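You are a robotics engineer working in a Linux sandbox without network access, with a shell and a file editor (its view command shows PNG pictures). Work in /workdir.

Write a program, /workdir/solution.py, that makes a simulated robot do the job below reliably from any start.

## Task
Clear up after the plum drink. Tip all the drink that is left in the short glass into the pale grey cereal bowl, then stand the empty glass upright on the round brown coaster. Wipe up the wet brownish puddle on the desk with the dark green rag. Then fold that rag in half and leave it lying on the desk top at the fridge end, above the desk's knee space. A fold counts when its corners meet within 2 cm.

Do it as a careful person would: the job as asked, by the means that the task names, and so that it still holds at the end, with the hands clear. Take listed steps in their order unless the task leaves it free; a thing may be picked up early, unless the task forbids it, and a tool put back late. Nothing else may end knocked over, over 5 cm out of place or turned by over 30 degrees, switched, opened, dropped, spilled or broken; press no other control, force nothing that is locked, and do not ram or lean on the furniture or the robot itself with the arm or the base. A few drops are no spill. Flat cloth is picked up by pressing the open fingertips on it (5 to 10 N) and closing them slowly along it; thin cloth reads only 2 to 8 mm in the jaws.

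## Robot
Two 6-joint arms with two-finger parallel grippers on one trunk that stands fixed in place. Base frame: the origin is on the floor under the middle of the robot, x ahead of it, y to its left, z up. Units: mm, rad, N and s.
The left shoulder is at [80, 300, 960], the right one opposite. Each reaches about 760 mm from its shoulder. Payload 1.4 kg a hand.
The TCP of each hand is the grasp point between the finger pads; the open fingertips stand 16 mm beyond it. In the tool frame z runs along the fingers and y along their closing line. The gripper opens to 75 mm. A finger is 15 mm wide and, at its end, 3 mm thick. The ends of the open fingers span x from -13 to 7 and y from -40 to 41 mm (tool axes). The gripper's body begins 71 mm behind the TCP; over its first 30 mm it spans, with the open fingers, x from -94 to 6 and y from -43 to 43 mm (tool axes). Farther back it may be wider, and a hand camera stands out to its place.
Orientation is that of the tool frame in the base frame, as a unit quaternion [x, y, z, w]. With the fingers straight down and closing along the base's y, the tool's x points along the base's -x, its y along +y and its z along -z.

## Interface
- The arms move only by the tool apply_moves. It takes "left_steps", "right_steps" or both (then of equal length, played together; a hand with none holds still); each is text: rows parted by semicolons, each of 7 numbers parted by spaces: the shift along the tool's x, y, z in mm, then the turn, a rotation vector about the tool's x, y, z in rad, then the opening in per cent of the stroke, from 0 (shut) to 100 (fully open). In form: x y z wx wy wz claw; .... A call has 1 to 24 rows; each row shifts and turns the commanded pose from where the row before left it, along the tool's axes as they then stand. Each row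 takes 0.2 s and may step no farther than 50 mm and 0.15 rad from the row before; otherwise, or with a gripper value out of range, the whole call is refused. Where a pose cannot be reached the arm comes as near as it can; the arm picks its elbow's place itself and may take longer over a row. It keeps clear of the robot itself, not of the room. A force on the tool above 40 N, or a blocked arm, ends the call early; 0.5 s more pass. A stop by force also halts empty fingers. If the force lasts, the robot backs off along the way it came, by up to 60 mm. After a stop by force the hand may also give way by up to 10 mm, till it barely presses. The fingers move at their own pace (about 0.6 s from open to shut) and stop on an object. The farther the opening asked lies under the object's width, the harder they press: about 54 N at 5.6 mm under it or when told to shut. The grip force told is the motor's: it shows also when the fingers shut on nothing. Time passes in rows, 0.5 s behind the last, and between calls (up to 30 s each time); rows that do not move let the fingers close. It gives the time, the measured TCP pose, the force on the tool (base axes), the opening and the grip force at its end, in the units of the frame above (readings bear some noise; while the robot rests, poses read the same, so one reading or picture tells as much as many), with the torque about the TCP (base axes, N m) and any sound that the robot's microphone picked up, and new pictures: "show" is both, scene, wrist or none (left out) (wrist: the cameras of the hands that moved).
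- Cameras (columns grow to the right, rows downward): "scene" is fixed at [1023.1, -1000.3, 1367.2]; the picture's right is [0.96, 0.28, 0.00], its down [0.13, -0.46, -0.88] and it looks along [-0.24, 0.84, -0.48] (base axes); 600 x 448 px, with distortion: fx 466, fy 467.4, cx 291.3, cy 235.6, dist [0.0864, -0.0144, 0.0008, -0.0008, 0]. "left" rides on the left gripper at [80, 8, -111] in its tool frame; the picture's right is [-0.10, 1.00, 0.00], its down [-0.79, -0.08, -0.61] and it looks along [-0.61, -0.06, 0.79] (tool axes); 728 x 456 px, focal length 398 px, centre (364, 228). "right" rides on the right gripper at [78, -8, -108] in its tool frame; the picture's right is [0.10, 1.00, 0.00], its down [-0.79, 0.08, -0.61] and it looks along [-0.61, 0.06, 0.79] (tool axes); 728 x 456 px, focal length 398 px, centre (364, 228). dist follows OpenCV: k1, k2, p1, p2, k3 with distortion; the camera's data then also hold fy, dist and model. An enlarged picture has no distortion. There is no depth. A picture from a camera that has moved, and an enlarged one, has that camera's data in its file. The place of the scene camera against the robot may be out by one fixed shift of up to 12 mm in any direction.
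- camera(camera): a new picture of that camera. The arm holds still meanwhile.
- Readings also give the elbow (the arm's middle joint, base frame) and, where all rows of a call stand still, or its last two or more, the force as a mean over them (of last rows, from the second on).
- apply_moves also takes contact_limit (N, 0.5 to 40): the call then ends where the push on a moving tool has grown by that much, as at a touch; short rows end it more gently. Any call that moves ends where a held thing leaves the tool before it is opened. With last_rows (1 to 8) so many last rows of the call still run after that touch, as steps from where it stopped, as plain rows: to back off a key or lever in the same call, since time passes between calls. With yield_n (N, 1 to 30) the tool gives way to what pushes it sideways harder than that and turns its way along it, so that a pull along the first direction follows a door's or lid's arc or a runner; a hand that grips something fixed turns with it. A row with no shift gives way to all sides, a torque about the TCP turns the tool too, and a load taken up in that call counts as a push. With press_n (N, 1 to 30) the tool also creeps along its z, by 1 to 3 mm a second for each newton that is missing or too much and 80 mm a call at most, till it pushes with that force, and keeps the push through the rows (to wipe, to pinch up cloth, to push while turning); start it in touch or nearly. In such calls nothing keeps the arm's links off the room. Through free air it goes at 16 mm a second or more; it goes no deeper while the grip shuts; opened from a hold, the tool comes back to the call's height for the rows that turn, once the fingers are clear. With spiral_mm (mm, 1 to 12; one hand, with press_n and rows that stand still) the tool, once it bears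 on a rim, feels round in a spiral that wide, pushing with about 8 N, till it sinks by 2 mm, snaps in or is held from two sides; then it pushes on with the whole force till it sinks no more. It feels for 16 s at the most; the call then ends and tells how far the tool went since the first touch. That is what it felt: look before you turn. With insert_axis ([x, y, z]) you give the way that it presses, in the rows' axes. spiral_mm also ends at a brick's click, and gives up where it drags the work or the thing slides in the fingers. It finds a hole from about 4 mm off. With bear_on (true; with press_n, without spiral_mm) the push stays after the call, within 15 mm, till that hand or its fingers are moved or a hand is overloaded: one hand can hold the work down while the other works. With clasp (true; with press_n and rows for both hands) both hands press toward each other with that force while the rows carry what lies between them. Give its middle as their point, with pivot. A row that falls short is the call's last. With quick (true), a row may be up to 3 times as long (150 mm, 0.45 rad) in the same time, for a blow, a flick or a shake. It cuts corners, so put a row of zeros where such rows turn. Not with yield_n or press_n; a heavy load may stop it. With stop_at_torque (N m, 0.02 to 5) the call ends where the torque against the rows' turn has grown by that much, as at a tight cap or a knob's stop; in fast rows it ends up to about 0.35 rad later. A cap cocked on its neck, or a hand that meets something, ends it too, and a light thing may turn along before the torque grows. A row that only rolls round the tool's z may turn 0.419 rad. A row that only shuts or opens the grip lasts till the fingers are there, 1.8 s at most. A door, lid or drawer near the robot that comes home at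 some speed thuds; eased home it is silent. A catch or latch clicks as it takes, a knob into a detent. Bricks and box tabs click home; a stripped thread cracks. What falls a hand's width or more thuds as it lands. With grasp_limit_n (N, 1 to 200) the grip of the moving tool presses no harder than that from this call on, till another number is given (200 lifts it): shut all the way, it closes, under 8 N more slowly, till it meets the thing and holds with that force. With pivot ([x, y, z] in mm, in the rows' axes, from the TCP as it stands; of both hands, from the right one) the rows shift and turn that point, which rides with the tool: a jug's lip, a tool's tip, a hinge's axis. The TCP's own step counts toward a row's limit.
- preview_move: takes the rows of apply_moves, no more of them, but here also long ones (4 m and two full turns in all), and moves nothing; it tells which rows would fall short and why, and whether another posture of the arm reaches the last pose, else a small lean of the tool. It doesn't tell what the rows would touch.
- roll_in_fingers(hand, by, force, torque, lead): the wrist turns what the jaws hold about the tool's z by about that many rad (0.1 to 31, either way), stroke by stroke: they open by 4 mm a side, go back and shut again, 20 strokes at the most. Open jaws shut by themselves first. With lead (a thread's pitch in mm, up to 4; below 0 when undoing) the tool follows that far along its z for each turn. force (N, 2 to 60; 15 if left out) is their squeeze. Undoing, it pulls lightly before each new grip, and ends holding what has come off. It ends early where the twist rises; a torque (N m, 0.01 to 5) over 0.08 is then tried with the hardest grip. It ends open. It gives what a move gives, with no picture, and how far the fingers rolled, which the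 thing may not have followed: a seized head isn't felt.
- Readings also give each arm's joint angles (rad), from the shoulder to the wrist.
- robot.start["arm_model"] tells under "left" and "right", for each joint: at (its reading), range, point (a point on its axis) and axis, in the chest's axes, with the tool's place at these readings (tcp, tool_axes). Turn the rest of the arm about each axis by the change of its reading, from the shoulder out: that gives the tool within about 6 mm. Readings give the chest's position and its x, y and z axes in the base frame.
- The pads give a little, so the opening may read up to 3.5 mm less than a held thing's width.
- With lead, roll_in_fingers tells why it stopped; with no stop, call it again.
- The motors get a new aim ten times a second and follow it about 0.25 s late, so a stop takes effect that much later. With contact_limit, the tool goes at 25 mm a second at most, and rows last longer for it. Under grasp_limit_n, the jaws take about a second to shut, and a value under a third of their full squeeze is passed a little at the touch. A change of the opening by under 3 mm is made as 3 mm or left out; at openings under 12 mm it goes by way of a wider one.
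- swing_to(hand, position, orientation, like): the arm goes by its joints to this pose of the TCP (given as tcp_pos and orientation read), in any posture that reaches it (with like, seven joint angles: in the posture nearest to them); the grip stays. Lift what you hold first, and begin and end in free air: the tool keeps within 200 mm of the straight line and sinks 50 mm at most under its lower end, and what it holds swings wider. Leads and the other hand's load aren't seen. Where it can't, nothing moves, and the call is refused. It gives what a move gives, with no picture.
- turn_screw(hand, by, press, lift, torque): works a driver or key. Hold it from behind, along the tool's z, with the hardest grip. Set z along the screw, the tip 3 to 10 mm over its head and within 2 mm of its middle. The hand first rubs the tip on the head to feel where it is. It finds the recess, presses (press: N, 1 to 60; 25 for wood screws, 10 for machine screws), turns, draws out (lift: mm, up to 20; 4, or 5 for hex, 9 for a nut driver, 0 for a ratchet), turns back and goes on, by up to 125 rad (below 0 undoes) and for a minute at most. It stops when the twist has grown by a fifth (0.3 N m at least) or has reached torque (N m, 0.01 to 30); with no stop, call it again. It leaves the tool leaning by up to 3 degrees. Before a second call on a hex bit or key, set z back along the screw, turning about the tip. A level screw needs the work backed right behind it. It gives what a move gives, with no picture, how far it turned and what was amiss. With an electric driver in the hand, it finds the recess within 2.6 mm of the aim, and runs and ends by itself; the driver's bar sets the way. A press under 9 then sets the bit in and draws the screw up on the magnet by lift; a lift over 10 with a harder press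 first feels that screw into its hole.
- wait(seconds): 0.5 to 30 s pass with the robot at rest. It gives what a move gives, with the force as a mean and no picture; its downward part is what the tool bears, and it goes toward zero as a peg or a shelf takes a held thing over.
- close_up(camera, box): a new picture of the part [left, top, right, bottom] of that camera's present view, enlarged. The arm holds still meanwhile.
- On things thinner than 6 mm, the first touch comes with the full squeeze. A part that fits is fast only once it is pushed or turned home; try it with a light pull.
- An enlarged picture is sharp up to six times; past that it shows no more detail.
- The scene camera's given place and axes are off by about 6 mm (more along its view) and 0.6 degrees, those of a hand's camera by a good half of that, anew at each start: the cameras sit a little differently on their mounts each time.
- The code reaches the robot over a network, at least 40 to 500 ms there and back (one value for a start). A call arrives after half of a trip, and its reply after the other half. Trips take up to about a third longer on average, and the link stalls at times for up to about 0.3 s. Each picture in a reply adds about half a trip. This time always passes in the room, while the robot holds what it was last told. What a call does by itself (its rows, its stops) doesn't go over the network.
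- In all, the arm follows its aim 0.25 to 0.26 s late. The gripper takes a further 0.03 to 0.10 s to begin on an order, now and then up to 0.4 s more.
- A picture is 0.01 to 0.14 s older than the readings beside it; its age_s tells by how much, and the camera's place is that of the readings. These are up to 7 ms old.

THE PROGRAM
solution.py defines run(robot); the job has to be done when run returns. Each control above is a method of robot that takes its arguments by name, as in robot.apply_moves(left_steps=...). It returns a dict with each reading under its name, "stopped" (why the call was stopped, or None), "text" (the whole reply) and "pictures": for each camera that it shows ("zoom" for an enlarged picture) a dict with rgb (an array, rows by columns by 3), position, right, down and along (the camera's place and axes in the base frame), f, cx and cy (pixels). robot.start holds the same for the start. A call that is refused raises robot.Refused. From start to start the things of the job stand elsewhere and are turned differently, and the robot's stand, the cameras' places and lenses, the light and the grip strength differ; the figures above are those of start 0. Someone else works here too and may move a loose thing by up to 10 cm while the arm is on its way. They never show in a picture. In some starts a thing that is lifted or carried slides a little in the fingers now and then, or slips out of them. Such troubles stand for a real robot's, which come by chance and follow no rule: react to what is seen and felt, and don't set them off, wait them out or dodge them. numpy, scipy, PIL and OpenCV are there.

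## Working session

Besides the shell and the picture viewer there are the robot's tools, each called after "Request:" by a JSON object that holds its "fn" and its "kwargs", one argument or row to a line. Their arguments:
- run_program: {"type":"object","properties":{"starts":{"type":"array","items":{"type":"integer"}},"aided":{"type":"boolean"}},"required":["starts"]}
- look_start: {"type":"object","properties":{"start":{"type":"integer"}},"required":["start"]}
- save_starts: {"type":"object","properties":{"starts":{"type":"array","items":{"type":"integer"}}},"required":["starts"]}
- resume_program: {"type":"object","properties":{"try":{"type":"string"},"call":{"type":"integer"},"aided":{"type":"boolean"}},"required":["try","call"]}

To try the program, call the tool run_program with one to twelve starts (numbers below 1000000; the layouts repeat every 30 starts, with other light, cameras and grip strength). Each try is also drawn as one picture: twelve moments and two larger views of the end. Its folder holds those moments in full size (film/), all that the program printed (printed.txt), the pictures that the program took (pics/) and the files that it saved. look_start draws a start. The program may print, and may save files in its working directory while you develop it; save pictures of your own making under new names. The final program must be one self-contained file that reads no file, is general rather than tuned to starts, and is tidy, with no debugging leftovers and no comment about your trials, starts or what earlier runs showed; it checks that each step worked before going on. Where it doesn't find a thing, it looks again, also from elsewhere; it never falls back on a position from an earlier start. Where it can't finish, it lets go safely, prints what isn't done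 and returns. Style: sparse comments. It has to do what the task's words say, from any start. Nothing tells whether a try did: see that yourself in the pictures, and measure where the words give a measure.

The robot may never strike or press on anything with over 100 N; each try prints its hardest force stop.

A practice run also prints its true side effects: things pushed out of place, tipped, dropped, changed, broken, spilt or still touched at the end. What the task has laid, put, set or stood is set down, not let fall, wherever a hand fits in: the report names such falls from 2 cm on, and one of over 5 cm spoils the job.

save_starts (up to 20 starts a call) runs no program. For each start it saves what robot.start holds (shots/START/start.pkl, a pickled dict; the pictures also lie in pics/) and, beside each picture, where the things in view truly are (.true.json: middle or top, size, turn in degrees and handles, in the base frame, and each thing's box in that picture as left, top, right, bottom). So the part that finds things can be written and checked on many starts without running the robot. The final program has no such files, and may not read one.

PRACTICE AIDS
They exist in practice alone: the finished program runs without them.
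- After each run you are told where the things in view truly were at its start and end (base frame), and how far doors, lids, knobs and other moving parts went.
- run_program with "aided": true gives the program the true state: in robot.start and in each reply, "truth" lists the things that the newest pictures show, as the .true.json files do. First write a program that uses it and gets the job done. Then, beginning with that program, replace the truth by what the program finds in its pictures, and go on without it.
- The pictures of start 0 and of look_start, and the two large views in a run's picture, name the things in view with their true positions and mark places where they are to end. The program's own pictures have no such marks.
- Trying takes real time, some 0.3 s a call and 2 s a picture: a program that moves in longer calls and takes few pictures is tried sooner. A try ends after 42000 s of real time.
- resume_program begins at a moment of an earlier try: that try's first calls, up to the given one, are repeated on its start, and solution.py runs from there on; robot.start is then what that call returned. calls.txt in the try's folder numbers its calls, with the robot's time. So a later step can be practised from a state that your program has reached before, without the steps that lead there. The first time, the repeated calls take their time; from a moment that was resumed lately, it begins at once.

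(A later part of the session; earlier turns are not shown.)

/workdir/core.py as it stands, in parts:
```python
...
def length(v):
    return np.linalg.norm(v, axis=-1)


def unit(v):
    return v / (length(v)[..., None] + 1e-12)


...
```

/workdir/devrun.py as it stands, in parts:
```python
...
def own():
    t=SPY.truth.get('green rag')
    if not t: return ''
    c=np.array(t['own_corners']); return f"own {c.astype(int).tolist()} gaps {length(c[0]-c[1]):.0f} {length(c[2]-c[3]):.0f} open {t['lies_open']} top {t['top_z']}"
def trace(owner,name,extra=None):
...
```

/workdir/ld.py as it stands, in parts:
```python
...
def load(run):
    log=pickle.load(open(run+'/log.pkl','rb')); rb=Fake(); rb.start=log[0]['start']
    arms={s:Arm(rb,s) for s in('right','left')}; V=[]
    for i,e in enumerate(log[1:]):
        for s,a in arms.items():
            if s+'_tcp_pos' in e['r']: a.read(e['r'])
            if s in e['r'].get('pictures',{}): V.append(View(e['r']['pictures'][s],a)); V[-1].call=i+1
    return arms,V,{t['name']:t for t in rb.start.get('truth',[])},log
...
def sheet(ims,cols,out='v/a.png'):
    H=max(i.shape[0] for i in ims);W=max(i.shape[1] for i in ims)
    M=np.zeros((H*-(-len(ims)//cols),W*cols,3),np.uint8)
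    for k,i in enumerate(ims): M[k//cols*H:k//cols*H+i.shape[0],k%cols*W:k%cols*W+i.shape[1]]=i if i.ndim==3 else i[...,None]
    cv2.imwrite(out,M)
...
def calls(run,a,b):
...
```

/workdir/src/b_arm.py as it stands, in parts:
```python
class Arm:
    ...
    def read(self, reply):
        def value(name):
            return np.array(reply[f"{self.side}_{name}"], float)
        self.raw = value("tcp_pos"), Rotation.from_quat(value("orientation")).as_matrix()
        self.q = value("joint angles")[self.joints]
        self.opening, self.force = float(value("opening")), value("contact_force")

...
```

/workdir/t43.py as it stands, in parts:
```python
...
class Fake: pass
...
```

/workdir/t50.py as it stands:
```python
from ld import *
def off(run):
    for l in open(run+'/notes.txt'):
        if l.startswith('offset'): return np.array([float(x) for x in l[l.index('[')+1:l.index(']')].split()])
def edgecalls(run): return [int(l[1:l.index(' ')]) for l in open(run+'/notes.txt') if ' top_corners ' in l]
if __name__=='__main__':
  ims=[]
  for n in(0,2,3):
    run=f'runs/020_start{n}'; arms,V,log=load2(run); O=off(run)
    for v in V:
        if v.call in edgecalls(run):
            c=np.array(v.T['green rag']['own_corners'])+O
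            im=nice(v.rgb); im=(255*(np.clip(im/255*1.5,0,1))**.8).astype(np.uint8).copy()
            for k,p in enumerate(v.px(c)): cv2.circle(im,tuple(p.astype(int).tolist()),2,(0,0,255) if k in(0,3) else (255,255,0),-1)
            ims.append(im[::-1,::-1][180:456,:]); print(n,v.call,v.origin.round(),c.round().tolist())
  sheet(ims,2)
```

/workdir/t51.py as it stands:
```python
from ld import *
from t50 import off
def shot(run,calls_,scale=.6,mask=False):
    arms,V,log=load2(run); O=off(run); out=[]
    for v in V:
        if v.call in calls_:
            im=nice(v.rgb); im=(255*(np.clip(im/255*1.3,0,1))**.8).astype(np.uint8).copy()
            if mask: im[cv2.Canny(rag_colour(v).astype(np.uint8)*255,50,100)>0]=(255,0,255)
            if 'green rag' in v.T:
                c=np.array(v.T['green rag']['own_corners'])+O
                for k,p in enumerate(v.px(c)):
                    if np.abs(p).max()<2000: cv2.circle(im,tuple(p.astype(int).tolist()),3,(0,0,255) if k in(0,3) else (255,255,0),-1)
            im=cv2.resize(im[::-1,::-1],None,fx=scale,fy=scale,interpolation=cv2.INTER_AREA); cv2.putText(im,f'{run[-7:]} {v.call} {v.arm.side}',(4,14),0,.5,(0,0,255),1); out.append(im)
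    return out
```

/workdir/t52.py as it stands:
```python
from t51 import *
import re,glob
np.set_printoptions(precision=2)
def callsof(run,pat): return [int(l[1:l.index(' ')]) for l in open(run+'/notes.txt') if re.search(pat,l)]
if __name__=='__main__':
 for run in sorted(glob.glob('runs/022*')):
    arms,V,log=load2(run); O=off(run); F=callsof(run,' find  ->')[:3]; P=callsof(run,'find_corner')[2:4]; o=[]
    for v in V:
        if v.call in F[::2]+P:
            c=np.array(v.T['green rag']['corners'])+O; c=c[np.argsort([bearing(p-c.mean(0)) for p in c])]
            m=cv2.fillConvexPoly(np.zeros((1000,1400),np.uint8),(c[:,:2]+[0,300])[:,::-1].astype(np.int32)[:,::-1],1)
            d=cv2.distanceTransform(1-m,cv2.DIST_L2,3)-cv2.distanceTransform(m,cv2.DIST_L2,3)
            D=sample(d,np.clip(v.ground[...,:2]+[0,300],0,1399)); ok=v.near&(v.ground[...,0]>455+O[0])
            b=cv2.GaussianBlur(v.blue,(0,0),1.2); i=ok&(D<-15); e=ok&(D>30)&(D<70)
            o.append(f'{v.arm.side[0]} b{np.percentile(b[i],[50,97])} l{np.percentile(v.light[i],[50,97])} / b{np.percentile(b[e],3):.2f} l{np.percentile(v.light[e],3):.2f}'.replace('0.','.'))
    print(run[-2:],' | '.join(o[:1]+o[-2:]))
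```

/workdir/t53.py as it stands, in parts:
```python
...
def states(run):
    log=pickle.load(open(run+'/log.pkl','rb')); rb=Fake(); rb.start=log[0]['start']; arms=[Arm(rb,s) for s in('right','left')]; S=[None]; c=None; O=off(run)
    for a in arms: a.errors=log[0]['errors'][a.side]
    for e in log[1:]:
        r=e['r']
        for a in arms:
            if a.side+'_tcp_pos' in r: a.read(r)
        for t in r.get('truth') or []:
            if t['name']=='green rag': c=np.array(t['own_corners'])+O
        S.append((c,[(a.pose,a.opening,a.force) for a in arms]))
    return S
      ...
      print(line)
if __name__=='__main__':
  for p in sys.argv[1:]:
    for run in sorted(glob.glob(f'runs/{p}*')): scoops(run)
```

```bash
cd /workdir && cat >> t53.py <<'E'
def track(run,a,b,k=0):
    S=states(run); log=pickle.load(open(run+'/log.pkl','rb')); side=('right','left')[k]
    for i in range(a,b+1):
        e=log[i]
        if side+'_steps' not in e['kw']: continue
        rows=np.array([r.split() for r in e['kw'][side+'_steps'].split(';')],float); (p,R),op,F=S[i][1][k]; (p0,R0),*_=S[i-1][1][k]
        print(i,len(rows),'cmd',R@rows[:,:3].sum(0),'turn',np.degrees(R@rows[:,3:6].sum(0)),'did',p+R@TIP-p0-R0@TIP,'tip',p+R@TIP,'pitch %.0f'%np.degrees(np.arcsin(-R[2,2])),F,op,np.round(e['r'][side+'_joint angles'],2).tolist())
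E
python3 -c "
from t53 import *
track('runs/023_start6',56,68); track('runs/023_start11',49,60)"
```

```text
56 19 cmd [-144.  433. -109.] turn [  9. -23.  45.] did [   7.  465. -103.] tip [438. 144. 888.] pitch 46 [-5. -5. -1.] 40.0 [0.87, 0.72, 0.0, 1.3, 0.32, 1.57, 0.06]
57 7 cmd [ 35.  30. -61.] turn [-0. -0. -1.] did [ 34.  37. -58.] tip [471. 181. 830.] pitch 45 [-4. -4.  0.] 40.0 [0.87, 1.0, 0.0, 1.02, 0.3, 1.58, 0.06]
58 2 cmd [-1. -0. -7.] turn [-1.  0.  0.] did [-2. -1. -7.] tip [469. 181. 823.] pitch 46 [-8. -7. -1.] 40.0 [0.87, 1.01, 0.0, 1.02, 0.3, 1.58, 0.06]
59 3 cmd [0. 0. 0.] turn [0. 0. 0.] did [ 0. -0.  0.] tip [469. 181. 823.] pitch 46 [-5. -6.  1.] 40.0 [0.87, 1.01, 0.0, 1.02, 0.3, 1.58, 0.06]
62 4 cmd [-8. -3. -7.] turn [1. 1. 1.] did [ -9.  -4. -20.] tip [460. 177. 803.] pitch 48 [ 2.  2. -1.] 40.0 [0.87, 1.01, 0.0, 1.09, 0.26, 1.55, 0.07]
63 2 cmd [1. 2. 3.] turn [ 2. -1.  0.] did [ 1.  3. -1.] tip [461. 179. 802.] pitch 46 [ 4.  6. -1.] 40.0 [0.87, 1.01, 0.0, 1.12, 0.22, 1.54, 0.07]
64 2 cmd [1. 0. 4.] turn [ 0. -0. -0.] did [0. 0. 2.] tip [461. 179. 805.] pitch 46 [ 0. -1. -2.] 40.0 [0.87, 1.0, 0.0, 1.13, 0.2, 1.54, 0.07]
66 7 cmd [  0.  -1. -22.] turn [0. 0. 0.] did [4. 5. 0.] tip [465. 185. 805.] pitch 44 [0. 0. 2.] 40.0 [0.87, 1.0, 0.0, 1.14, 0.16, 1.54, 0.07]
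67 7 cmd [  9. -10.   0.] turn [ 0. -0. -0.] did [ 8. -9. -5.] tip [473. 176. 801.] pitch 44 [-3. -3.  1.] 13.0 [0.85, 1.0, 0.0, 1.16, 0.14, 1.52, 0.06]
68 2 cmd [ 2. -3.  0.] turn [ 0. -0. -0.] did [ 3. -2.  0.] tip [476. 173. 801.] pitch 44 [-1.  1.  1.] 0.0 [0.84, 1.0, 0.0, 1.16, 0.14, 1.52, 0.06]
49 7 cmd [ 35.  37. -56.] turn [ 0.  0. -1.] did [ 32.  35. -58.] tip [484. 192. 830.] pitch 44 [-1.  0.  0.] 40.0 [0.87, 1.13, 0.0, 0.81, 0.47, 1.65, 0.09]
50 2 cmd [ 1. -1. -6.] turn [-0.  0. -0.] did [ 1.  1. -2.] tip [485. 193. 827.] pitch 43 [-1. -0.  1.] 40.0 [0.87, 1.13, 0.0, 0.82, 0.45, 1.65, 0.09]
51 3 cmd [0. 0. 0.] turn [0. 0. 0.] did [-0. -0. -0.] tip [485. 193. 827.] pitch 44 [0. 0. 1.] 40.0 [0.87, 1.13, 0.0, 0.82, 0.45, 1.65, 0.09]
54 4 cmd [-11.   3.  -7.] turn [-0.  3.  1.] did [-8.  1. -7.] tip [477. 194. 820.] pitch 45 [-2. -0.  1.] 40.0 [0.87, 1.14, 0.0, 0.82, 0.46, 1.62, 0.11]
55 3 cmd [ -3.   1. -14.] turn [-1.  1.  0.] did [ -6.  -1. -19.] tip [471. 193. 801.] pitch 47 [-3. -6.  0.] 40.0 [0.87, 1.17, 0.0, 0.82, 0.47, 1.61, 0.11]
56 2 cmd [1. 2. 5.] turn [ 0. -1. -0.] did [1. 2. 1.] tip [472. 195. 802.] pitch 47 [-1. -2.  1.] 40.0 [0.87, 1.17, 0.0, 0.8, 0.47, 1.61, 0.11]
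57 2 cmd [0. 0. 3.] turn [ 0. -1. -0.] did [-0.  0.  0.] tip [472. 195. 802.] pitch 46 [ 0. -1. -1.] 40.0 [0.87, 1.17, 0.0, 0.8, 0.47, 1.61, 0.11]
58 7 cmd [  1.   1. -22.] turn [0. 0. 0.] did [ 2.  3. -8.] tip [474. 197. 795.] pitch 45 [1. 1. 3.] 40.0 [0.87, 1.17, 0.0, 0.84, 0.4, 1.61, 0.11]
59 7 cmd [ 9. -9. -0.] turn [0. 0. 0.] did [10. -5. -1.] tip [485. 192. 794.] pitch 44 [-2. -2.  1.] 12.1 [0.85, 1.18, 0.0, 0.85, 0.38, 1.6, 0.1]
60 2 cmd [ 2. -2. -0.] turn [0. 0. 0.] did [ 3. -2. -0.] tip [488. 190. 794.] pitch 44 [2. 2. 2.] 4.2 [0.84, 1.18, 0.0, 0.85, 0.38, 1.6, 0.09]
```

```bash
cd /workdir && grep -l "left the tool" runs/*/calls.txt runs/*/notes.txt | head; cat > t54.py <<'E'
from t53 import *
def landings(run):
    S=states(run); txt=open(run+'/notes.txt').read(); out=[]
    for m in re.finditer(r'\[(\d+) t\d+\] (gap|seams)  -> (.*?) own',txt):
        i=int(m.group(1)); c=S[i][0]; a=unit((c[3]-c[0])*[1,1,0]); M=np.c_[a,np.cross(UP,a),UP]
        if m.group(2)=='gap': out.append(f'GAP {m.group(3)} near{(c[1]-c[0])@M} far{(c[2]-c[3])@M}')
        else: out.append(f'{re.sub(" +"," ",m.group(3))}~{-((c[[1,2]]-c[[0,3]])@M)[:,1]}')
    op=max(float(t['lies_open']) for e in pickle.load(open(run+'/log.pkl','rb'))[1:] for t in e['r'].get('truth') or [] if t['name']=='green rag')
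    print(run[-2:],'open',op,'nopeek',txt.count('peek  -> None'),'stops',txt.count('STOP'),txt.count('REACH'),' '.join(out).replace('. ',' ').replace('.]',']'))
if __name__=='__main__':
  for p in sys.argv[1:]:
    for run in sorted(glob.glob(f'runs/{p}*')): landings(run)
E
python3 t54.py 023; grep "find  ->" runs/023_start13/notes.txt | cut -c1-90
```

```text
runs/009_start1/notes.txt
runs/019_start7/notes.txt
runs/023_start14/notes.txt
11 open 0.73 nopeek 0 stops 0 0 [18.5 3 ]~[15  3] [0 0]~[-5 -2] GAP 15.2 near[8 5 6] far[ 5  2 11]
13 open 0.74 nopeek 1 stops 0 0 [20.5 0 ]~[15  3] [21.5 0 ]~[15  2] [0 7]~[-7 -1] GAP 10.2 near[8 7 5] far[ 6  1 12]
14 open 0.53 nopeek 0 stops 1 0 [20.5 1 ]~[15  3]
16 open 0.86 nopeek 0 stops 0 0 [21 2.5]~[15  3] [21.5 5.5]~[15  3] [6 0]~[ 7 -5] GAP 10.0 near[13 -7  6] far[ 4  5 12]
20 open 0.53 nopeek 0 stops 0 0 [20.5 0.5]~[16  3] [20.5 3 ]~[16  3] [15 3]~[15  3]
21 open 0.53 nopeek 0 stops 0 0 [21.5 0 ]~[16  3] [16.5 3.5]~[15  3] [21.5 2 ]~[15  2]
t6 open 0.53 nopeek 0 stops 0 0 [21.5 3.5]~[16  3] [16 3.5]~[16  4] [22.5 4.5]~[17  3]
t8 open 0.91 nopeek 0 stops 0 0 [20 6]~[15  2] [7.5 0.5]~[ 6 -2] GAP 11.6 near[ 6 -6  7] far[ 1  2 10]
[25 t45] find  -> Rag[[496, 282], [674, 306], [708, 141], [529, 111]] turn 8 w 179 d 171 o
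[37 t75] find  -> Rag[[508, 275], [688, 289], [702, 115], [530, 101]] turn 5 w 180 d 174 o
[46 t92] find  -> Rag[[494, 213], [649, 207], [659, 53], [496, 53]] turn -2 w 155 d 157 ow
[54 t106] find  -> Rag[[539, 176], [713, 187], [733, 18], [554, 7]] turn 3 w 174 d 170 own
[61 t119] find  -> Rag[[513, 179], [687, 193], [711, 23], [533, 5]] turn 4 w 174 d 173 own
[81 t153] find  -> Rag[[521, 186], [696, 188], [711, 26], [531, 13]] turn 1 w 174 d 168 ow
[123 t221] find  -> Rag[[523, 194], [712, 198], [710, 28], [533, 35]] turn 1 w 188 d 164 o
```

```bash
cd /workdir && python3 -c "
from t53 import *
run='runs/023_start13'
track(run,38,45,1); S=states(run)
for i in range(38,47): print(i,S[i][0][:,:2].ravel())
print(); track('runs/023_start11',38,44,1); S=states('runs/023_start11')
for i in range(38,46): print(i,S[i][0][:,:2].ravel())
" | cut -c1-150; grep -n "left the tool" -B3 runs/009_start1/notes.txt runs/019_start7/notes.txt | cut -c1-200
```

```text
38 11 cmd [ 157.  -45. -173.] turn [ -4. -13.  -8.] did [ 165.  -26. -171.] tip [595. 195. 819.] pitch 67 [ 0. -0.  1.] 75.0 [0.2, 0.96, 0.0, 0.98, 0.
39 3 cmd [ -5.   0. -14.] turn [ 0.  1. -0.] did [ -4.  -1. -19.] tip [591. 194. 800.] pitch 68 [-13.   2.  -1.] 75.0 [0.2, 0.99, 0.0, 1.01, 0.67, 1.5
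40 2 cmd [1. 1. 5.] turn [ 0. -0.  0.] did [1. 1. 4.] tip [591. 194. 804.] pitch 68 [-8.  1.  0.] 75.0 [0.2, 0.99, 0.0, 1.0, 0.69, 1.52, -0.11]
41 6 cmd [ -2.   0. -25.] turn [0. 0. 0.] did [  2.  -0. -15.] tip [593. 194. 789.] pitch 68 [ 1. -2.  4.] 75.0 [0.2, 1.0, 0.0, 1.03, 0.62, 1.52, -0.1
42 10 cmd [ -9. -99.  -3.] turn [-1.  0. -3.] did [  4. -85.   1.] tip [597. 109. 790.] pitch 67 [-8.  5.  2.] 74.9 [0.36, 1.13, 0.0, 0.78, 0.72, 1.59
43 3 cmd [ -8. -10.  -0.] turn [-0.  0. -0.] did [-1. -5. -1.] tip [596. 103. 789.] pitch 66 [ 9. -0.  4.] 74.8 [0.37, 1.12, 0.0, 0.8, 0.7, 1.61, 0.02
44 8 cmd [13.  8. 59.] turn [ 0. -0. -0.] did [-8. -2. 47.] tip [588. 102. 837.] pitch 68 [-7.  3. -2.] 75.0 [0.37, 1.14, 0.0, 0.57, 0.95, 1.58, 0.02]
45 14 cmd [-118.   49.  191.] turn [ 4. 10.  1.] did [-162.   61.  163.] tip [ 425.  163. 1000.] pitch 79 [ 6. -2.  4.] 75.0 [0.37, 0.49, 0.0, 1.03, 1
38 [492. 272. 494. 257. 672. 276. 672. 278.]
39 [492. 272. 494. 257. 672. 276. 672. 278.]
40 [492. 272. 494. 257. 672. 276. 672. 278.]
41 [492. 272. 494. 257. 672. 276. 672. 279.]
42 [504. 207. 504. 192. 677. 197. 676. 200.]
43 [504. 203. 504. 188. 675. 193. 675. 196.]
44 [502. 204. 502. 188. 678. 193. 678. 196.]
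45 [502. 204. 502. 188. 678. 193. 678. 196.]
46 [502. 204. 502. 188. 678. 193. 678. 196.]

38 10 cmd [ 158.  -39. -159.] turn [ -4. -15.  -6.] did [ 143.  -31. -174.] tip [560. 189. 815.] pitch 67 [ 1. -1.  3.] 75.0 [0.22, 0.81, 0.0, 1.28, 0
39 3 cmd [ -2.   1. -10.] turn [-0.  1. -0.] did [ -2.   2. -10.] tip [559. 191. 804.] pitch 68 [-1. -0.  1.] 75.0 [0.22, 0.82, 0.0, 1.3, 0.63, 1.52, 
40 6 cmd [  0.  -0. -25.] turn [0. 0. 0.] did [  0.   0. -18.] tip [559. 192. 786.] pitch 68 [ 1. -1.  3.] 75.0 [0.22, 0.84, 0.0, 1.34, 0.56, 1.52, -0
41 7 cmd [  2. -70.   0.] turn [-0.  0. -2.] did [  6. -61.   1.] tip [565. 131. 786.] pitch 67 [-5.  4.  3.] 74.9 [0.34, 0.92, 0.0, 1.2, 0.61, 1.57, 
42 3 cmd [ -6. -10.  -0.] turn [-0.  0. -0.] did [-1. -8. -1.] tip [563. 123. 786.] pitch 66 [4. 1. 4.] 74.9 [0.36, 0.92, 0.0, 1.2, 0.6, 1.59, -0.04]
43 8 cmd [ 8. 10. 60.] turn [0. 0. 0.] did [-11.   2.  36.] tip [552. 125. 822.] pitch 70 [ 1.  0. -2.] 75.0 [0.35, 0.9, 0.0, 1.08, 0.8, 1.57, -0.04]
44 14 cmd [-117.   35.  180.] turn [ 4. 12.  1.] did [-142.   52.  173.] tip [410. 177. 994.] pitch 81 [ 2. -0.  1.] 75.0 [0.35, 0.43, 0.0, 1.15, 1.4,
38 [458. 265. 460. 249. 638. 270. 636. 272.]
39 [458. 265. 460. 249. 638. 270. 636. 272.]
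40 [458. 265. 460. 249. 638. 270. 636. 272.]
41 [470. 219. 472. 203. 644. 214. 644. 217.]
42 [470. 211. 470. 196. 642. 207. 642. 210.]
43 [466. 210. 466. 195. 644. 206. 642. 209.]
44 [466. 210. 466. 195. 644. 206. 642. 209.]
45 [466. 210. 466. 195. 644. 206. 642. 209.]
runs/009_start1/notes.txt-1-above call 4 t 7.1 p [545.8 248.3 816.3] cmd-p [-1.7  0.3 -0.3] tipz [19.8 19.8] F [-0.6 -0.1  1.4] open 40.0 grip 0.0
runs/009_start1/notes.txt-2-pressed call 5 t 9.8 p [544.9 248.6 808. ] cmd-p [-0.3 -0.   8. ] tipz [11.5 11.6] F [-6.3  0.9  3.7] open 39.8 grip 0.0
runs/009_start1/notes.txt:3:  STOP 7 stopped in row 6 (left hand): the held thing left the tool; the commanded pose is now the measured one
--
runs/019_start7/notes.txt-17-[67 t133] find_rim rightview glass [ 500.  -349.7  780. ] -> [ 500.  -348.9  858.5] score 0.86 true [ 510. -344.  822.]
runs/019_start7/notes.txt-18-[72 t144] take  -> None p [ 489.7 -346.3  836.1] open 67.3 F [-3.   0.1  1.6] mouth [-24.3   0.   -1. ] full False true [ 512. -342.  822.] tilt 0
runs/019_start7/notes.txt-19-[74 t149] find_rim leftview coaster [ 482.8 -348.8  780. ] -> [ 482.8 -347.2  784.7] score 0.50 true [ 492. -340.  783.]
runs/019_start7/notes.txt:20:  STOP 75 stopped in row 5 (right hand): the held thing left the tool; the commanded pose is now the measured one
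```

```bash
cd /workdir && python3 - <<'E'
from t51 import *
sheet(shot('runs/023_start13',(46,54),.9,True),2)
E
```

```text
(no output)
```

View /workdir/v/a.png

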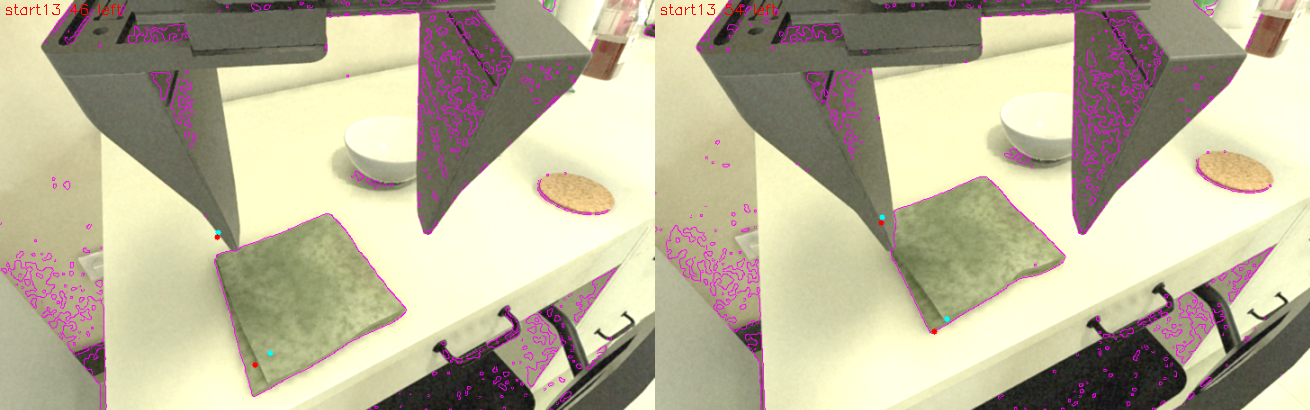

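```bash
cd /workdir && python3 - <<'E'
from t53 import *
np.set_printoptions(precision=1)
for run in sorted(glob.glob('runs/023*')+glob.glob('runs/020*')):
    log=pickle.load(open(run+'/log.pkl','rb')); rb=Fake(); rb.start=log[0]['start']; A={s:Arm(rb,s) for s in('right','left')}
    M={s:(a.raw[1].T@(np.array(rb.start['pictures'][s]['position'])-a.raw[0]),a.raw[1].T@rb.start['pictures'][s]['along']) for s,a in A.items()}; o=[];n=0
    for i,e in enumerate(log[1:],1):
        for s,a in A.items():
            P=e['r'].get('pictures',{}).get(s)
            if P:
                n+=1; d=length(P['position']-a.raw[0]-a.raw[1]@M[s][0]); t=np.degrees(length(P['along']-a.raw[1]@M[s][1]))
                if d>0.7 or t>0.25: o.append(f'{i}:{d:.1f}/{t:.1f}')
            if s+'_tcp_pos' in e['r']: a.read(e['r'])
    print(run[5:],n,*o)
log=pickle.load(open('runs/023_start13/log.pkl','rb')); r=log[46]['r']; print([k for k in r],{k:v for k,v in r['pictures']['left'].items() if k!='rgb'},r['text'][:300]); calls('runs/023_start13',44,47); calls('runs/023_start13',53,53)
E
```

```text
020_start0 39 6:1.5/0.1 7:1.1/0.1 12:0.9/0.1 15:0.8/0.0 16:0.8/0.1 18:1.4/0.0 19:0.9/0.1 21:0.8/0.0 22:1.2/0.1 30:0.9/0.0 52:1.0/0.0 56:1.7/0.0 57:0.9/0.1 61:1.2/0.0 63:1.2/0.1 65:0.9/0.0 66:1.1/0.1 69:1.0/0.1 89:0.8/0.1 111:1.8/0.0 114:0.9/0.0 134:1.1/0.4 138:1.8/0.0
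020_start10 18 7:1.1/0.1 13:0.9/0.1 16:1.3/0.1 18:0.8/0.2 19:0.8/0.0 22:1.6/0.1 31:0.7/0.2 40:0.8/0.1 42:1.1/0.1
020_start13 34 6:1.3/0.2 12:0.9/0.1 16:1.0/0.0 22:1.3/0.1 30:0.9/0.0 41:0.8/0.1 46:0.8/0.1 50:0.8/0.0 52:1.2/0.1 54:0.8/0.0 55:1.1/0.1 58:0.9/0.0 101:2.2/0.2 104:0.9/0.1
020_start2 41 7:0.7/0.1 16:1.1/0.1 18:1.2/0.2 22:1.0/0.2 29:1.0/0.1 53:1.4/0.2 54:0.8/0.1 58:1.2/0.2 66:0.8/0.2 118:1.1/0.1 121:0.8/0.1 145:1.7/0.3
020_start3 38 6:1.2/0.1 7:1.0/0.0 9:0.9/0.1 16:1.0/0.0 18:1.3/0.0 19:1.0/0.1 21:1.1/0.1 22:1.3/0.0 25:0.8/0.1 29:1.1/0.0 35:0.9/0.1 42:1.5/0.2 47:1.2/0.1 49:0.8/0.0 51:1.4/0.1 52:0.7/0.0 56:0.9/0.1 97:1.3/0.1 100:0.8/0.2 126:1.5/0.1
020_start7 37 4:0.8/0.1 7:1.6/0.1 9:0.8/0.1 12:1.1/0.0 13:0.8/0.0 16:1.4/0.0 18:0.9/0.1 22:1.5/0.1 42:0.9/0.1 47:1.0/0.0 53:1.1/0.0 55:0.8/0.1 56:1.1/0.0 60:0.9/0.1 66:0.8/0.1 67:0.8/0.1 80:0.9/0.1 100:1.6/0.1 120:1.5/0.1
023_start11 31 6:1.0/0.1 7:0.9/0.2 15:0.8/0.1 16:0.9/0.1 18:1.5/0.1 21:0.8/0.1 22:1.0/0.1 47:1.4/0.1 52:0.8/0.2 53:0.7/0.1 64:0.9/0.0 65:1.3/0.0 72:0.8/0.1 82:1.0/0.1 92:0.9/0.2
023_start13 35 6:1.1/0.1 12:1.0/0.1 16:1.1/0.0 18:0.8/0.1 22:1.4/0.1 63:0.8/0.1 68:0.9/0.1 69:0.8/0.1 83:0.8/0.1 88:0.9/0.0 89:1.1/0.1 100:1.2/0.1 101:0.9/0.1 108:0.7/0.1 109:1.4/0.1 119:1.0/0.1 120:1.4/0.0 125:0.9/0.1
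023_start14 21 6:1.2/0.1 7:0.8/0.1 9:0.8/0.2 15:0.8/0.1 16:0.7/0.2 18:1.5/0.1 21:1.1/0.1 22:1.2/0.1 35:0.8/0.1 48:1.4/0.1 53:1.1/0.2 54:1.0/0.1
023_start16 38 6:1.0/0.1 9:0.9/0.1 10:1.1/0.0 12:0.7/0.1 13:0.9/0.1 15:0.7/0.0 16:2.0/0.0 19:1.2/0.0 22:2.2/0.1 35:0.9/0.1 45:1.0/0.1 55:0.9/0.1 57:2.2/0.0 63:2.3/0.0 75:0.9/0.1 77:0.9/0.0 79:0.9/0.0 81:2.3/0.1 86:0.7/0.1 87:1.8/0.1 98:1.0/0.1 99:2.0/0.0 107:1.1/0.1 108:2.1/0.1 118:1.2/0.0 119:2.1/0.0 122:0.8/0.1 124:0.9/0.1 126:1.0/0.1 128:1.9/0.0
023_start20 35 6:1.2/0.1 7:1.5/0.1 12:1.7/0.1 15:0.8/0.1 16:0.8/0.2 18:1.4/0.1 22:1.1/0.3 47:1.4/0.2 52:1.6/0.1 53:0.8/0.2 79:1.0/0.3 84:1.4/0.1 85:1.0/0.1 112:1.4/0.2 117:1.5/0.1 118:1.0/0.1
023_start21 36 4:0.7/0.2 6:0.9/0.1 7:1.1/0.0 9:0.8/0.2 12:1.0/0.1 16:1.0/0.1 18:1.1/0.1 21:0.9/0.0 22:1.2/0.2 57:1.2/0.1 62:1.2/0.1 89:1.0/0.1 94:0.7/0.0 122:1.2/0.1 127:0.9/0.1
023_start6 36 3:0.7/0.1 4:0.7/0.1 6:1.3/0.1 9:1.1/0.1 12:1.0/0.1 13:1.2/0.1 15:1.2/0.1 16:1.5/0.1 18:1.5/0.2 19:0.9/0.1 21:1.0/0.0 22:2.0/0.1 25:0.7/0.0 53:0.8/0.1 55:1.6/0.0 60:1.3/0.0 61:1.6/0.1 75:0.7/0.1 87:1.6/0.1 92:1.4/0.2 93:1.4/0.1 117:0.8/0.1 119:1.1/0.1 124:1.6/0.1 125:1.5/0.1
023_start8 32 6:0.8/0.2 7:0.6/0.3 12:1.0/0.1 18:0.9/0.2 45:0.9/0.1 55:0.7/0.1 60:0.7/0.1 70:0.9/0.1 79:1.3/0.1 90:1.1/0.1
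['stopped', 'text', 'taken', 'truth', 'pictures'] {'position': array([ 345.2,  192.7, 1104. ]), 'right': array([0.4, 0.9, 0. ]), 'down': array([ 0.5, -0.3,  0.8]), 'along': array([ 0.7, -0.3, -0.6]), 'f': 398.5, 'cx': 364.0, 'cy': 228.0, 'age_s': 0.131} taken
44 l 8 t 88.1 [603.0, 89.5, 861.1] h/p -20 63 F [-6.6, 2.9, -2.3] o 75.0 0.2  []
45 l 14 t 91.6 [444.5, 149.6, 1019.5] h/p -19 74 F [5.9, -2.5, 4.4] o 75.0 0.1  []
46 camera {'camera': 'left'}
47 l 10 t 94.4 [575.9, 120.5, 842.8] h/p -21 62 F [3.2, -1.7, 1.2] o 75.0 0.0  []
53 l 14 t 105.7 [445.1, 149.0, 1018.4] h/p -18 73 F [5.8, -3.6, 4.0] o 75.0 0.0  []
```

```bash
cd /workdir && ls && wc -l src/*.py && cat build.sh && cat solution.py && cat devrun.py
```

```text
__pycache__
build.sh
cal
core.py
core_f.py
counter
crop.py
dev.py
devrun.py
exp.py
kin.py
ld.py
mont.py
nf.sh
pics
runs
shots
show.py
sol_dev.py
solution.py
src
src_v1
start0
t1.py
t10.py
t11.py
t12.py
t13.py
t14.py
t15.py
t16.py
t17.py
t18.py
t18b.py
t19.py
t2.py
t20.py
t21.py
t22.py
t23.py
t24.py
t25.py
t26.py
t3.py
t30.py
t31.py
t32.py
t33.py
t34.py
t35.py
t36.py
t37.py
t38.py
t39.py
t4.py
t40.py
t41.py
t42.py
t43.py
t44.py
t45.py
t46.py
t47.py
t5.py
t50.py
t51.py
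t52.py
t53.py
t54.py
t6.py
t7.py
t8.py
t9.py
tab.py
v
vis.py
   70 src/a_base.py
  164 src/b_arm.py
  217 src/c_view.py
   72 src/d_calib.py
  104 src/e_rag.py
   85 src/f_job.py
  195 src/g_glass.py
  228 src/h_cloth.py
 1135 total
#!/bin/sh
cd /workdir; cat src/*.py > core.py
import sys; sys.path.insert(0,'/workdir')
import devrun, core, numpy as np
def main(robot):
    desk=core.Desk(robot); desk.survey(); c=core.Cloth(desk); c.wipe(); c.fold()
def run(robot): devrun.go(robot,main)
"""development wrapper: logs calls, method results and the truth"""
import pickle, functools, traceback, time as _t
import core
from core import *
np.set_printoptions(suppress=True,linewidth=220,precision=1)
def note(*a):
    with open('notes.txt','a') as f: print(*a,file=f)
class Spy:
    def __init__(s,robot):
        s.r=robot; s.start=robot.start; s.Refused=robot.Refused; s.log=[dict(start=robot.start)]; s.last=robot.start
        s.truth={t['name']:t for t in robot.start.get('truth') or []}
    def __getattr__(s,n):
        def f(**kw):
            r=getattr(s.r,n)(**kw); s.log.append(dict(call=n,kw=kw,r=r))
            if 'time' in r: s.last=r
            s.truth.update({t['name']:t for t in r.get('truth') or []})
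            if r['stopped']: note('  STOP',len(s.log)-1,r['stopped'][:170])
            for k in r:
                if 'out of reach' in k: note('  REACH',len(s.log)-1,k[:6],r[k][:140])
                if 'sound' in k or 'hear' in k or 'micro' in k: note('  SOUND',len(s.log)-1,k,r[k])
            return r
        return f
    def save(s): pickle.dump(s.log,open('log.pkl','wb'))
SPY=None
OFF=np.zeros(3)
NAMES={'glass':'short glass','bowl':'cereal bowl','coaster':'coaster','rag':'green rag'}
def true(kind):
    t=SPY.truth.get(NAMES[kind]); return None if t is None else np.array(t['centre'])+OFF
def short(x):
    if isinstance(x,Rag): return f'Rag{(x.corners-OFF)[:,:2].round().astype(int).tolist()} turn {x.turn:.0f} w {x.width:.0f} d {x.depth:.0f}'
    if isinstance(x,Arm): return x.side
    if isinstance(x,View): return x.arm.side+'view'
    if isinstance(x,np.ndarray): return str(x).replace('\n','') if x.size<13 else f'array{x.shape}'
    if isinstance(x,(list,tuple)): return '('+','.join(map(short,x))+')' if len(x)<4 else f'list{len(x)}'
    if isinstance(x,float): return f'{x:.1f}'
    return str(x)[:60] if not hasattr(x,'desk') and not isinstance(x,Desk) else ''
def own():
    t=SPY.truth.get('green rag')
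    if not t: return ''
    c=np.array(t['own_corners']); return f"own {c.astype(int).tolist()} gaps {length(c[0]-c[1]):.0f} {length(c[2]-c[3]):.0f} open {t['lies_open']} top {t['top_z']}"
def trace(owner,name,extra=None):
    if not hasattr(owner,name): return
    f=getattr(owner,name)
    @functools.wraps(f)
    def g(*a,**k):
        r=f(*a,**k); note(f'[{len(SPY.log)-1} t{SPY.last["time"]:.0f}]',name,' '.join(short(x) for x in a if isinstance(x,(str,Arm,View))),'->',short(r),extra(r,*a) if extra else ''); return r
    setattr(owner,name,g)
def hand(a): return f'p {a.pose[0]} open {a.opening} F {a.force}'
def watch():
    cal=core.calibrate
    def calibrate(views):
        r=cal(views); SPY.log[0]['errors']={a.side:a.errors for a in views}; note('places',{k:(v[:2].round().tolist()) for k,v in r.items()})
        d=[r[k]-true(k) for k in('bowl','coaster','glass') if k in r and true(k) is not None]
        if d: OFF[:2]=np.mean(d,0)[:2]; note('offset',OFF)
        trace(core,'find_place',lambda r,v,kind,*a:f'score {getattr(v,"score",0):.2f} true {true(kind)}'); return r
    core.calibrate=calibrate
    trace(core,'desk_edges'); trace(core,'find_empty',lambda r,v,*a:f'score {v.score:.2f} true {true("glass")}'); trace(core,'find_drink',lambda *a:f'true {true("glass")}')
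    for n in('take','lift','check_seat','way_to_pour','pour','stand'): trace(Glass,n,lambda r,g,*a:f'open {g.arm.opening} trim {g.arm.trim[0]} mouth {g.mouth} foot {g.foot()} full {g.full} true {true("glass")} tilt {SPY.truth.get("short glass",{}).get("tilt")}')
    for n in('find','seams','gap','scoop','peek','lay'): trace(Cloth,n,lambda r,c,*a:own()+''.join(f' | {x.side[0]} {x.pose[0]+x.pose[1]@TIP-OFF} o{x.opening}' for x in c.arms if x.opening<10))
    trace(Cloth,'wet')
    trace(core,'find_corner',lambda r,v,rag,k,*a:f'k {k} score {v.score:.2f} err {None if r is None else (r-OFF-SPY.truth["green rag"]["own_corners"][3*k])[:2]}' if SPY.truth else f'{v.score:.2f}')
    trace(core,'find_seam',lambda r,v,*a:f'score {v.score:.2f}')
def go(robot,main=None):
    global SPY
    SPY=Spy(robot); watch()
    try: (main or core.run)(SPY)
    except Exception: note(traceback.format_exc()); print('CRASH',traceback.format_exc()[-400:])
    finally: SPY.save()
```

```bash
cd /workdir && cat src/a_base.py src/b_arm.py
```

```text
"""Pour the drink into the bowl, stand the glass on the coaster, wipe the puddle and fold the rag."""
import cv2
import numpy as np
from scipy.optimize import least_squares
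from scipy.spatial.transform import Rotation

# Lengths are in mm. The arms are calibrated so that the desk top lies at DESK.
DESK = 780.0
HEIGHTS = {"glass": 72.0, "bowl": 68.8, "coaster": 4.7, "drink": 24.0}
RADII = {"glass": 32.9, "bowl": 74.0, "coaster": 50.2}
LAYER = 6.5
STROKE = 75.0
FINGERTIPS = np.array([[5.0, -40.4, 16.0], [5.0, 40.4, 16.0]])
CAMERA, CAMERA_SLANT = np.array([80.0, 0.0, -110.0]), 37.7
TIP = np.array([6.0, 0.0, 16.0])
UP = np.array([0.0, 0.0, 1.0])


class Unfinished(Exception):
    """A step cannot be done."""


class Interrupted(Exception):
    """A move was cut short, or the held thing is gone."""


def rot(v):
    return Rotation.from_rotvec(v).as_matrix()


def rotvec(R):
    return Rotation.from_matrix(R).as_rotvec()


def orthonormal(M):
    u, _, vt = np.linalg.svd(M)
    return u @ vt


def length(v):
    return np.linalg.norm(v, axis=-1)


def unit(v):
    return v / (length(v)[..., None] + 1e-12)


def level(degrees):
    return np.array([np.cos(np.radians(degrees)), np.sin(np.radians(degrees)), 0.0])


def bearing(v):
    return np.degrees(np.arctan2(v[1], v[0]))


def at(point, height):
    return np.array([point[0], point[1], DESK + height])


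def aim(heading, pitch, roll=0.0):
    """Tool axes for fingers that point along heading and pitch below the level, in degrees."""
    z = level(heading) * np.cos(np.radians(pitch)) - UP * np.sin(np.radians(pitch))
    y = level(heading + 90)
    return np.c_[np.cross(y, z), y, z] @ rot(UP * np.radians(roll))


def circle(radius, n):
    t = np.arange(n) * 2 * np.pi / n
    return radius * np.c_[np.cos(t), np.sin(t), np.zeros(n)]


class Arm:
    """One arm. Its poses are true ones: the readings corrected by the calibration in self.errors."""

    # joint offsets, base shift, camera shift and camera turn
    SPREAD = np.r_[np.radians([0.4, 0.3, 0.4, 3, 3, 3]), 10, 10, 10, 3.5, 3.5, 6, np.radians([0.35] * 3)]

    def __init__(self, robot, side):
        self.robot, self.side = robot, side
        start = robot.start
        model = start["arm_model"][side]
        chest, origin = np.array(start["chest axes"]).T, np.array(start["chest position"])
        self.joints = [i for i, axis in enumerate(model["axis"]) if any(axis)]
        self.zero = np.array(model["at"])[self.joints]
        self.limits = np.array(model["range"])[self.joints].T
        self.points = np.array(model["point"])[self.joints] @ chest.T + origin
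        self.axes = unit(np.array(model["axis"])[self.joints] @ chest.T)
        self.tcp = chest @ model["tcp"] + origin
        self.tool = orthonormal(chest @ np.array(model["tool_axes"]).T)
        self.shoulder = at(self.points[0], 0)
        self.errors = np.zeros(15)
        self.read(start)
        self.sent = self.raw
        self.relax()
        self.claw = min(self.opening, STROKE)

    def relax(self):
        """Drop the trim: the shift and turn that are added to each command to make up for friction and load."""
        self.trim = np.zeros(3), np.eye(3)

    def read(self, reply):
        def value(name):
            return np.array(reply[f"{self.side}_{name}"], float)
        self.raw = value("tcp_pos"), Rotation.from_quat(value("orientation")).as_matrix()
        self.q = value("joint angles")[self.joints]
        self.opening, self.force = float(value("opening")), value("contact_force")

    def forward(self, q):
        R, t, points, axes = np.eye(3), np.zeros(3), [], []
        for point, axis, turn in zip(self.points, self.axes, rot(self.axes * (q - self.zero)[:, None])):
            points.append(R @ point + t)
            axes.append(R @ axis)
            t, R = t + R @ (point - turn @ point), R @ turn
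        return R @ self.tcp + t, R @ self.tool, np.array(points), np.array(axes)

    def solve(self, p, R, q=None, margin=0.03):
        """Joint readings for a true pose, and how far they fall short of it."""
        q = (self.q if q is None else q).copy()
        for _ in range(40):
            here, turned, points, axes = self.forward(q + self.errors[:6])
            miss = np.r_[p - self.errors[6:9] - here, 200 * rotvec(R @ turned.T)]
            J = np.vstack([np.cross(axes, here - points).T, 200 * axes.T])
            step = np.linalg.solve(J.T @ J + 30 * np.eye(6), J.T @ miss)
            last, q = q, np.clip(q + step / max(1, np.abs(step).max() / 0.4),
                                 self.limits[0] + margin, self.limits[1] - margin)
            if np.abs(q - last).max() < 1e-4:
                break
        return q, length(miss)

    def reaches(self, poses):
        q = self.q
        for p, R, *_ in poses:
            q, short = self.solve(p, R, q)
            if short > 2 or q[2] < 0.42:
                return False
        return True

    def correction(self, q, errors=None):
        """The turn and shift that take a pose as read to the true one."""
        errors = self.errors if errors is None else errors
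        read, true = self.forward(q), self.forward(q + errors[:6])
        turn = true[1] @ read[1].T
        return turn, true[0] + errors[6:9] - turn @ read[0]

    def true(self, raw):
        turn, shift = self.correction(self.q)
        return turn @ raw[0] + shift, turn @ raw[1]

    @property
    def pose(self):
        return self.true(self.raw)

    @property
    def target(self):
        p, R = self.true(self.sent)
        return p - self.trim[0], self.trim[1].T @ R

    def commands(self, poses):
        """The commands (p, R, opening) for true poses (p, R) or (p, R, opening), after the last one sent."""
        commands, q = [(*self.sent, self.claw)], self.q
        for p, R, *opening in poses:
            p, R = p + self.trim[0], self.trim[1] @ R
            q = self.solve(p, R, q)[0]
            turn, shift = self.correction(q)
            commands.append((turn.T @ (p - shift), turn.T @ R, opening[0] if opening else commands[-1][2]))
        return commands

    def vantage(self, spot, nearest, height, below=12, facing=None):
        """The nearest pose in reach from which the camera sees the spot, so many degrees below its middle."""
        straight = bearing(spot - self.shoulder)
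        for distance in range(nearest, nearest + 400, 20):
            heading = straight if facing is None else np.interp(distance - nearest, (0, 160), (facing, straight))
            R = aim(heading, min(np.degrees(np.arctan2(height, distance)) + CAMERA_SLANT - below, 88))
            p = at(spot - distance * level(heading), height) - R @ CAMERA
            if self.reaches([(p, R), (p + 25 * unit(at(p, 0) - self.shoulder), R)]):
                break
        return p, R

    def look(self):
        return View(self.robot.camera(camera=self.side)["pictures"][self.side], self)


def play(paths, step, turn, rest):
    """Take one or both arms along their paths, in step with each other. Gives the reason for a stop, or None."""
    legs = max(map(len, paths.values()))
    commands = {arm: arm.commands(path) for arm, path in paths.items()}
    commands = {arm: way + way[-1:] * (legs + 1 - len(way)) for arm, way in commands.items()}
    rows = {arm: [] for arm in paths}
    for k in range(legs):
        moves = {arm: (way[k + 1][0] - way[k][0], rotvec(way[k][1].T @ way[k + 1][1])) for arm, way in commands.items()}
        n = int(max(max(length(shift) / step, length(spin) / turn) for shift, spin in moves.values())) + 1
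        for arm, (shift, spin) in moves.items():
            (p, R, claw), last = commands[arm][k], commands[arm][k + 1][2]
            for claw in np.linspace(claw, last, n + 1)[1:]:
                row, p, R = np.r_[R.T @ shift, spin] / n, p + shift / n, R @ rot(spin / n)
                rows[arm].append((row, p, R, claw))
    for arm, way in commands.items():
        rows[arm] += [(np.zeros(6), *way[-1])] * rest
    for first in range(0, len(rows[arm]), 24):
        parts = {arm: rows[arm][first:first + 24] for arm in paths}
        reply = arm.robot.apply_moves(**{
            f"{arm.side}_steps": ";".join(" ".join(f"{x:.4f}" for x in (*row, np.clip(100 * claw / STROKE, 0, 100))) for row, _, _, claw in part)
            for arm, part in parts.items()})
        stopped = reply["stopped"] or next((key for key in reply if "out of reach" in key), None)
        for arm, part in parts.items():
            arm.read(reply)
            arm.sent, arm.claw = arm.raw if stopped else part[-1][1:3], part[-1][3]
        if stopped:
            return stopped
    return None


def move(paths, step=30.0, turn=0.12, rest=0):
    """Play the paths. Where a pose was out of reach, go on to their ends."""
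    for paths in (paths, {arm: path[-1:] for arm, path in paths.items()}):
        stopped = play(paths, step, turn, rest)
        if not stopped:
            break
        if "left the tool" in stopped or "force" in stopped:
            raise Interrupted(stopped)


def settle(goals, within=1.5, tries=3):
    """Trim the commands till the hands are at their goals."""
    for _ in range(tries):
        off = [arm for arm, (p, R, *_) in goals.items()
               if length(p - arm.pose[0]) > within or length(rotvec(R @ arm.pose[1].T)) > 0.012 * within]
        if not off:
            break
        for arm in off:
            (p, R, *_), (here, axes) = goals[arm], arm.pose
            aimed, turned = arm.true(arm.sent)
            arm.trim = np.clip(aimed - here, -45, 45), rot(np.clip(rotvec(turned @ axes.T), -0.15, 0.15))
        move({arm: [goals[arm]] for arm in off}, step=10, rest=1)
```

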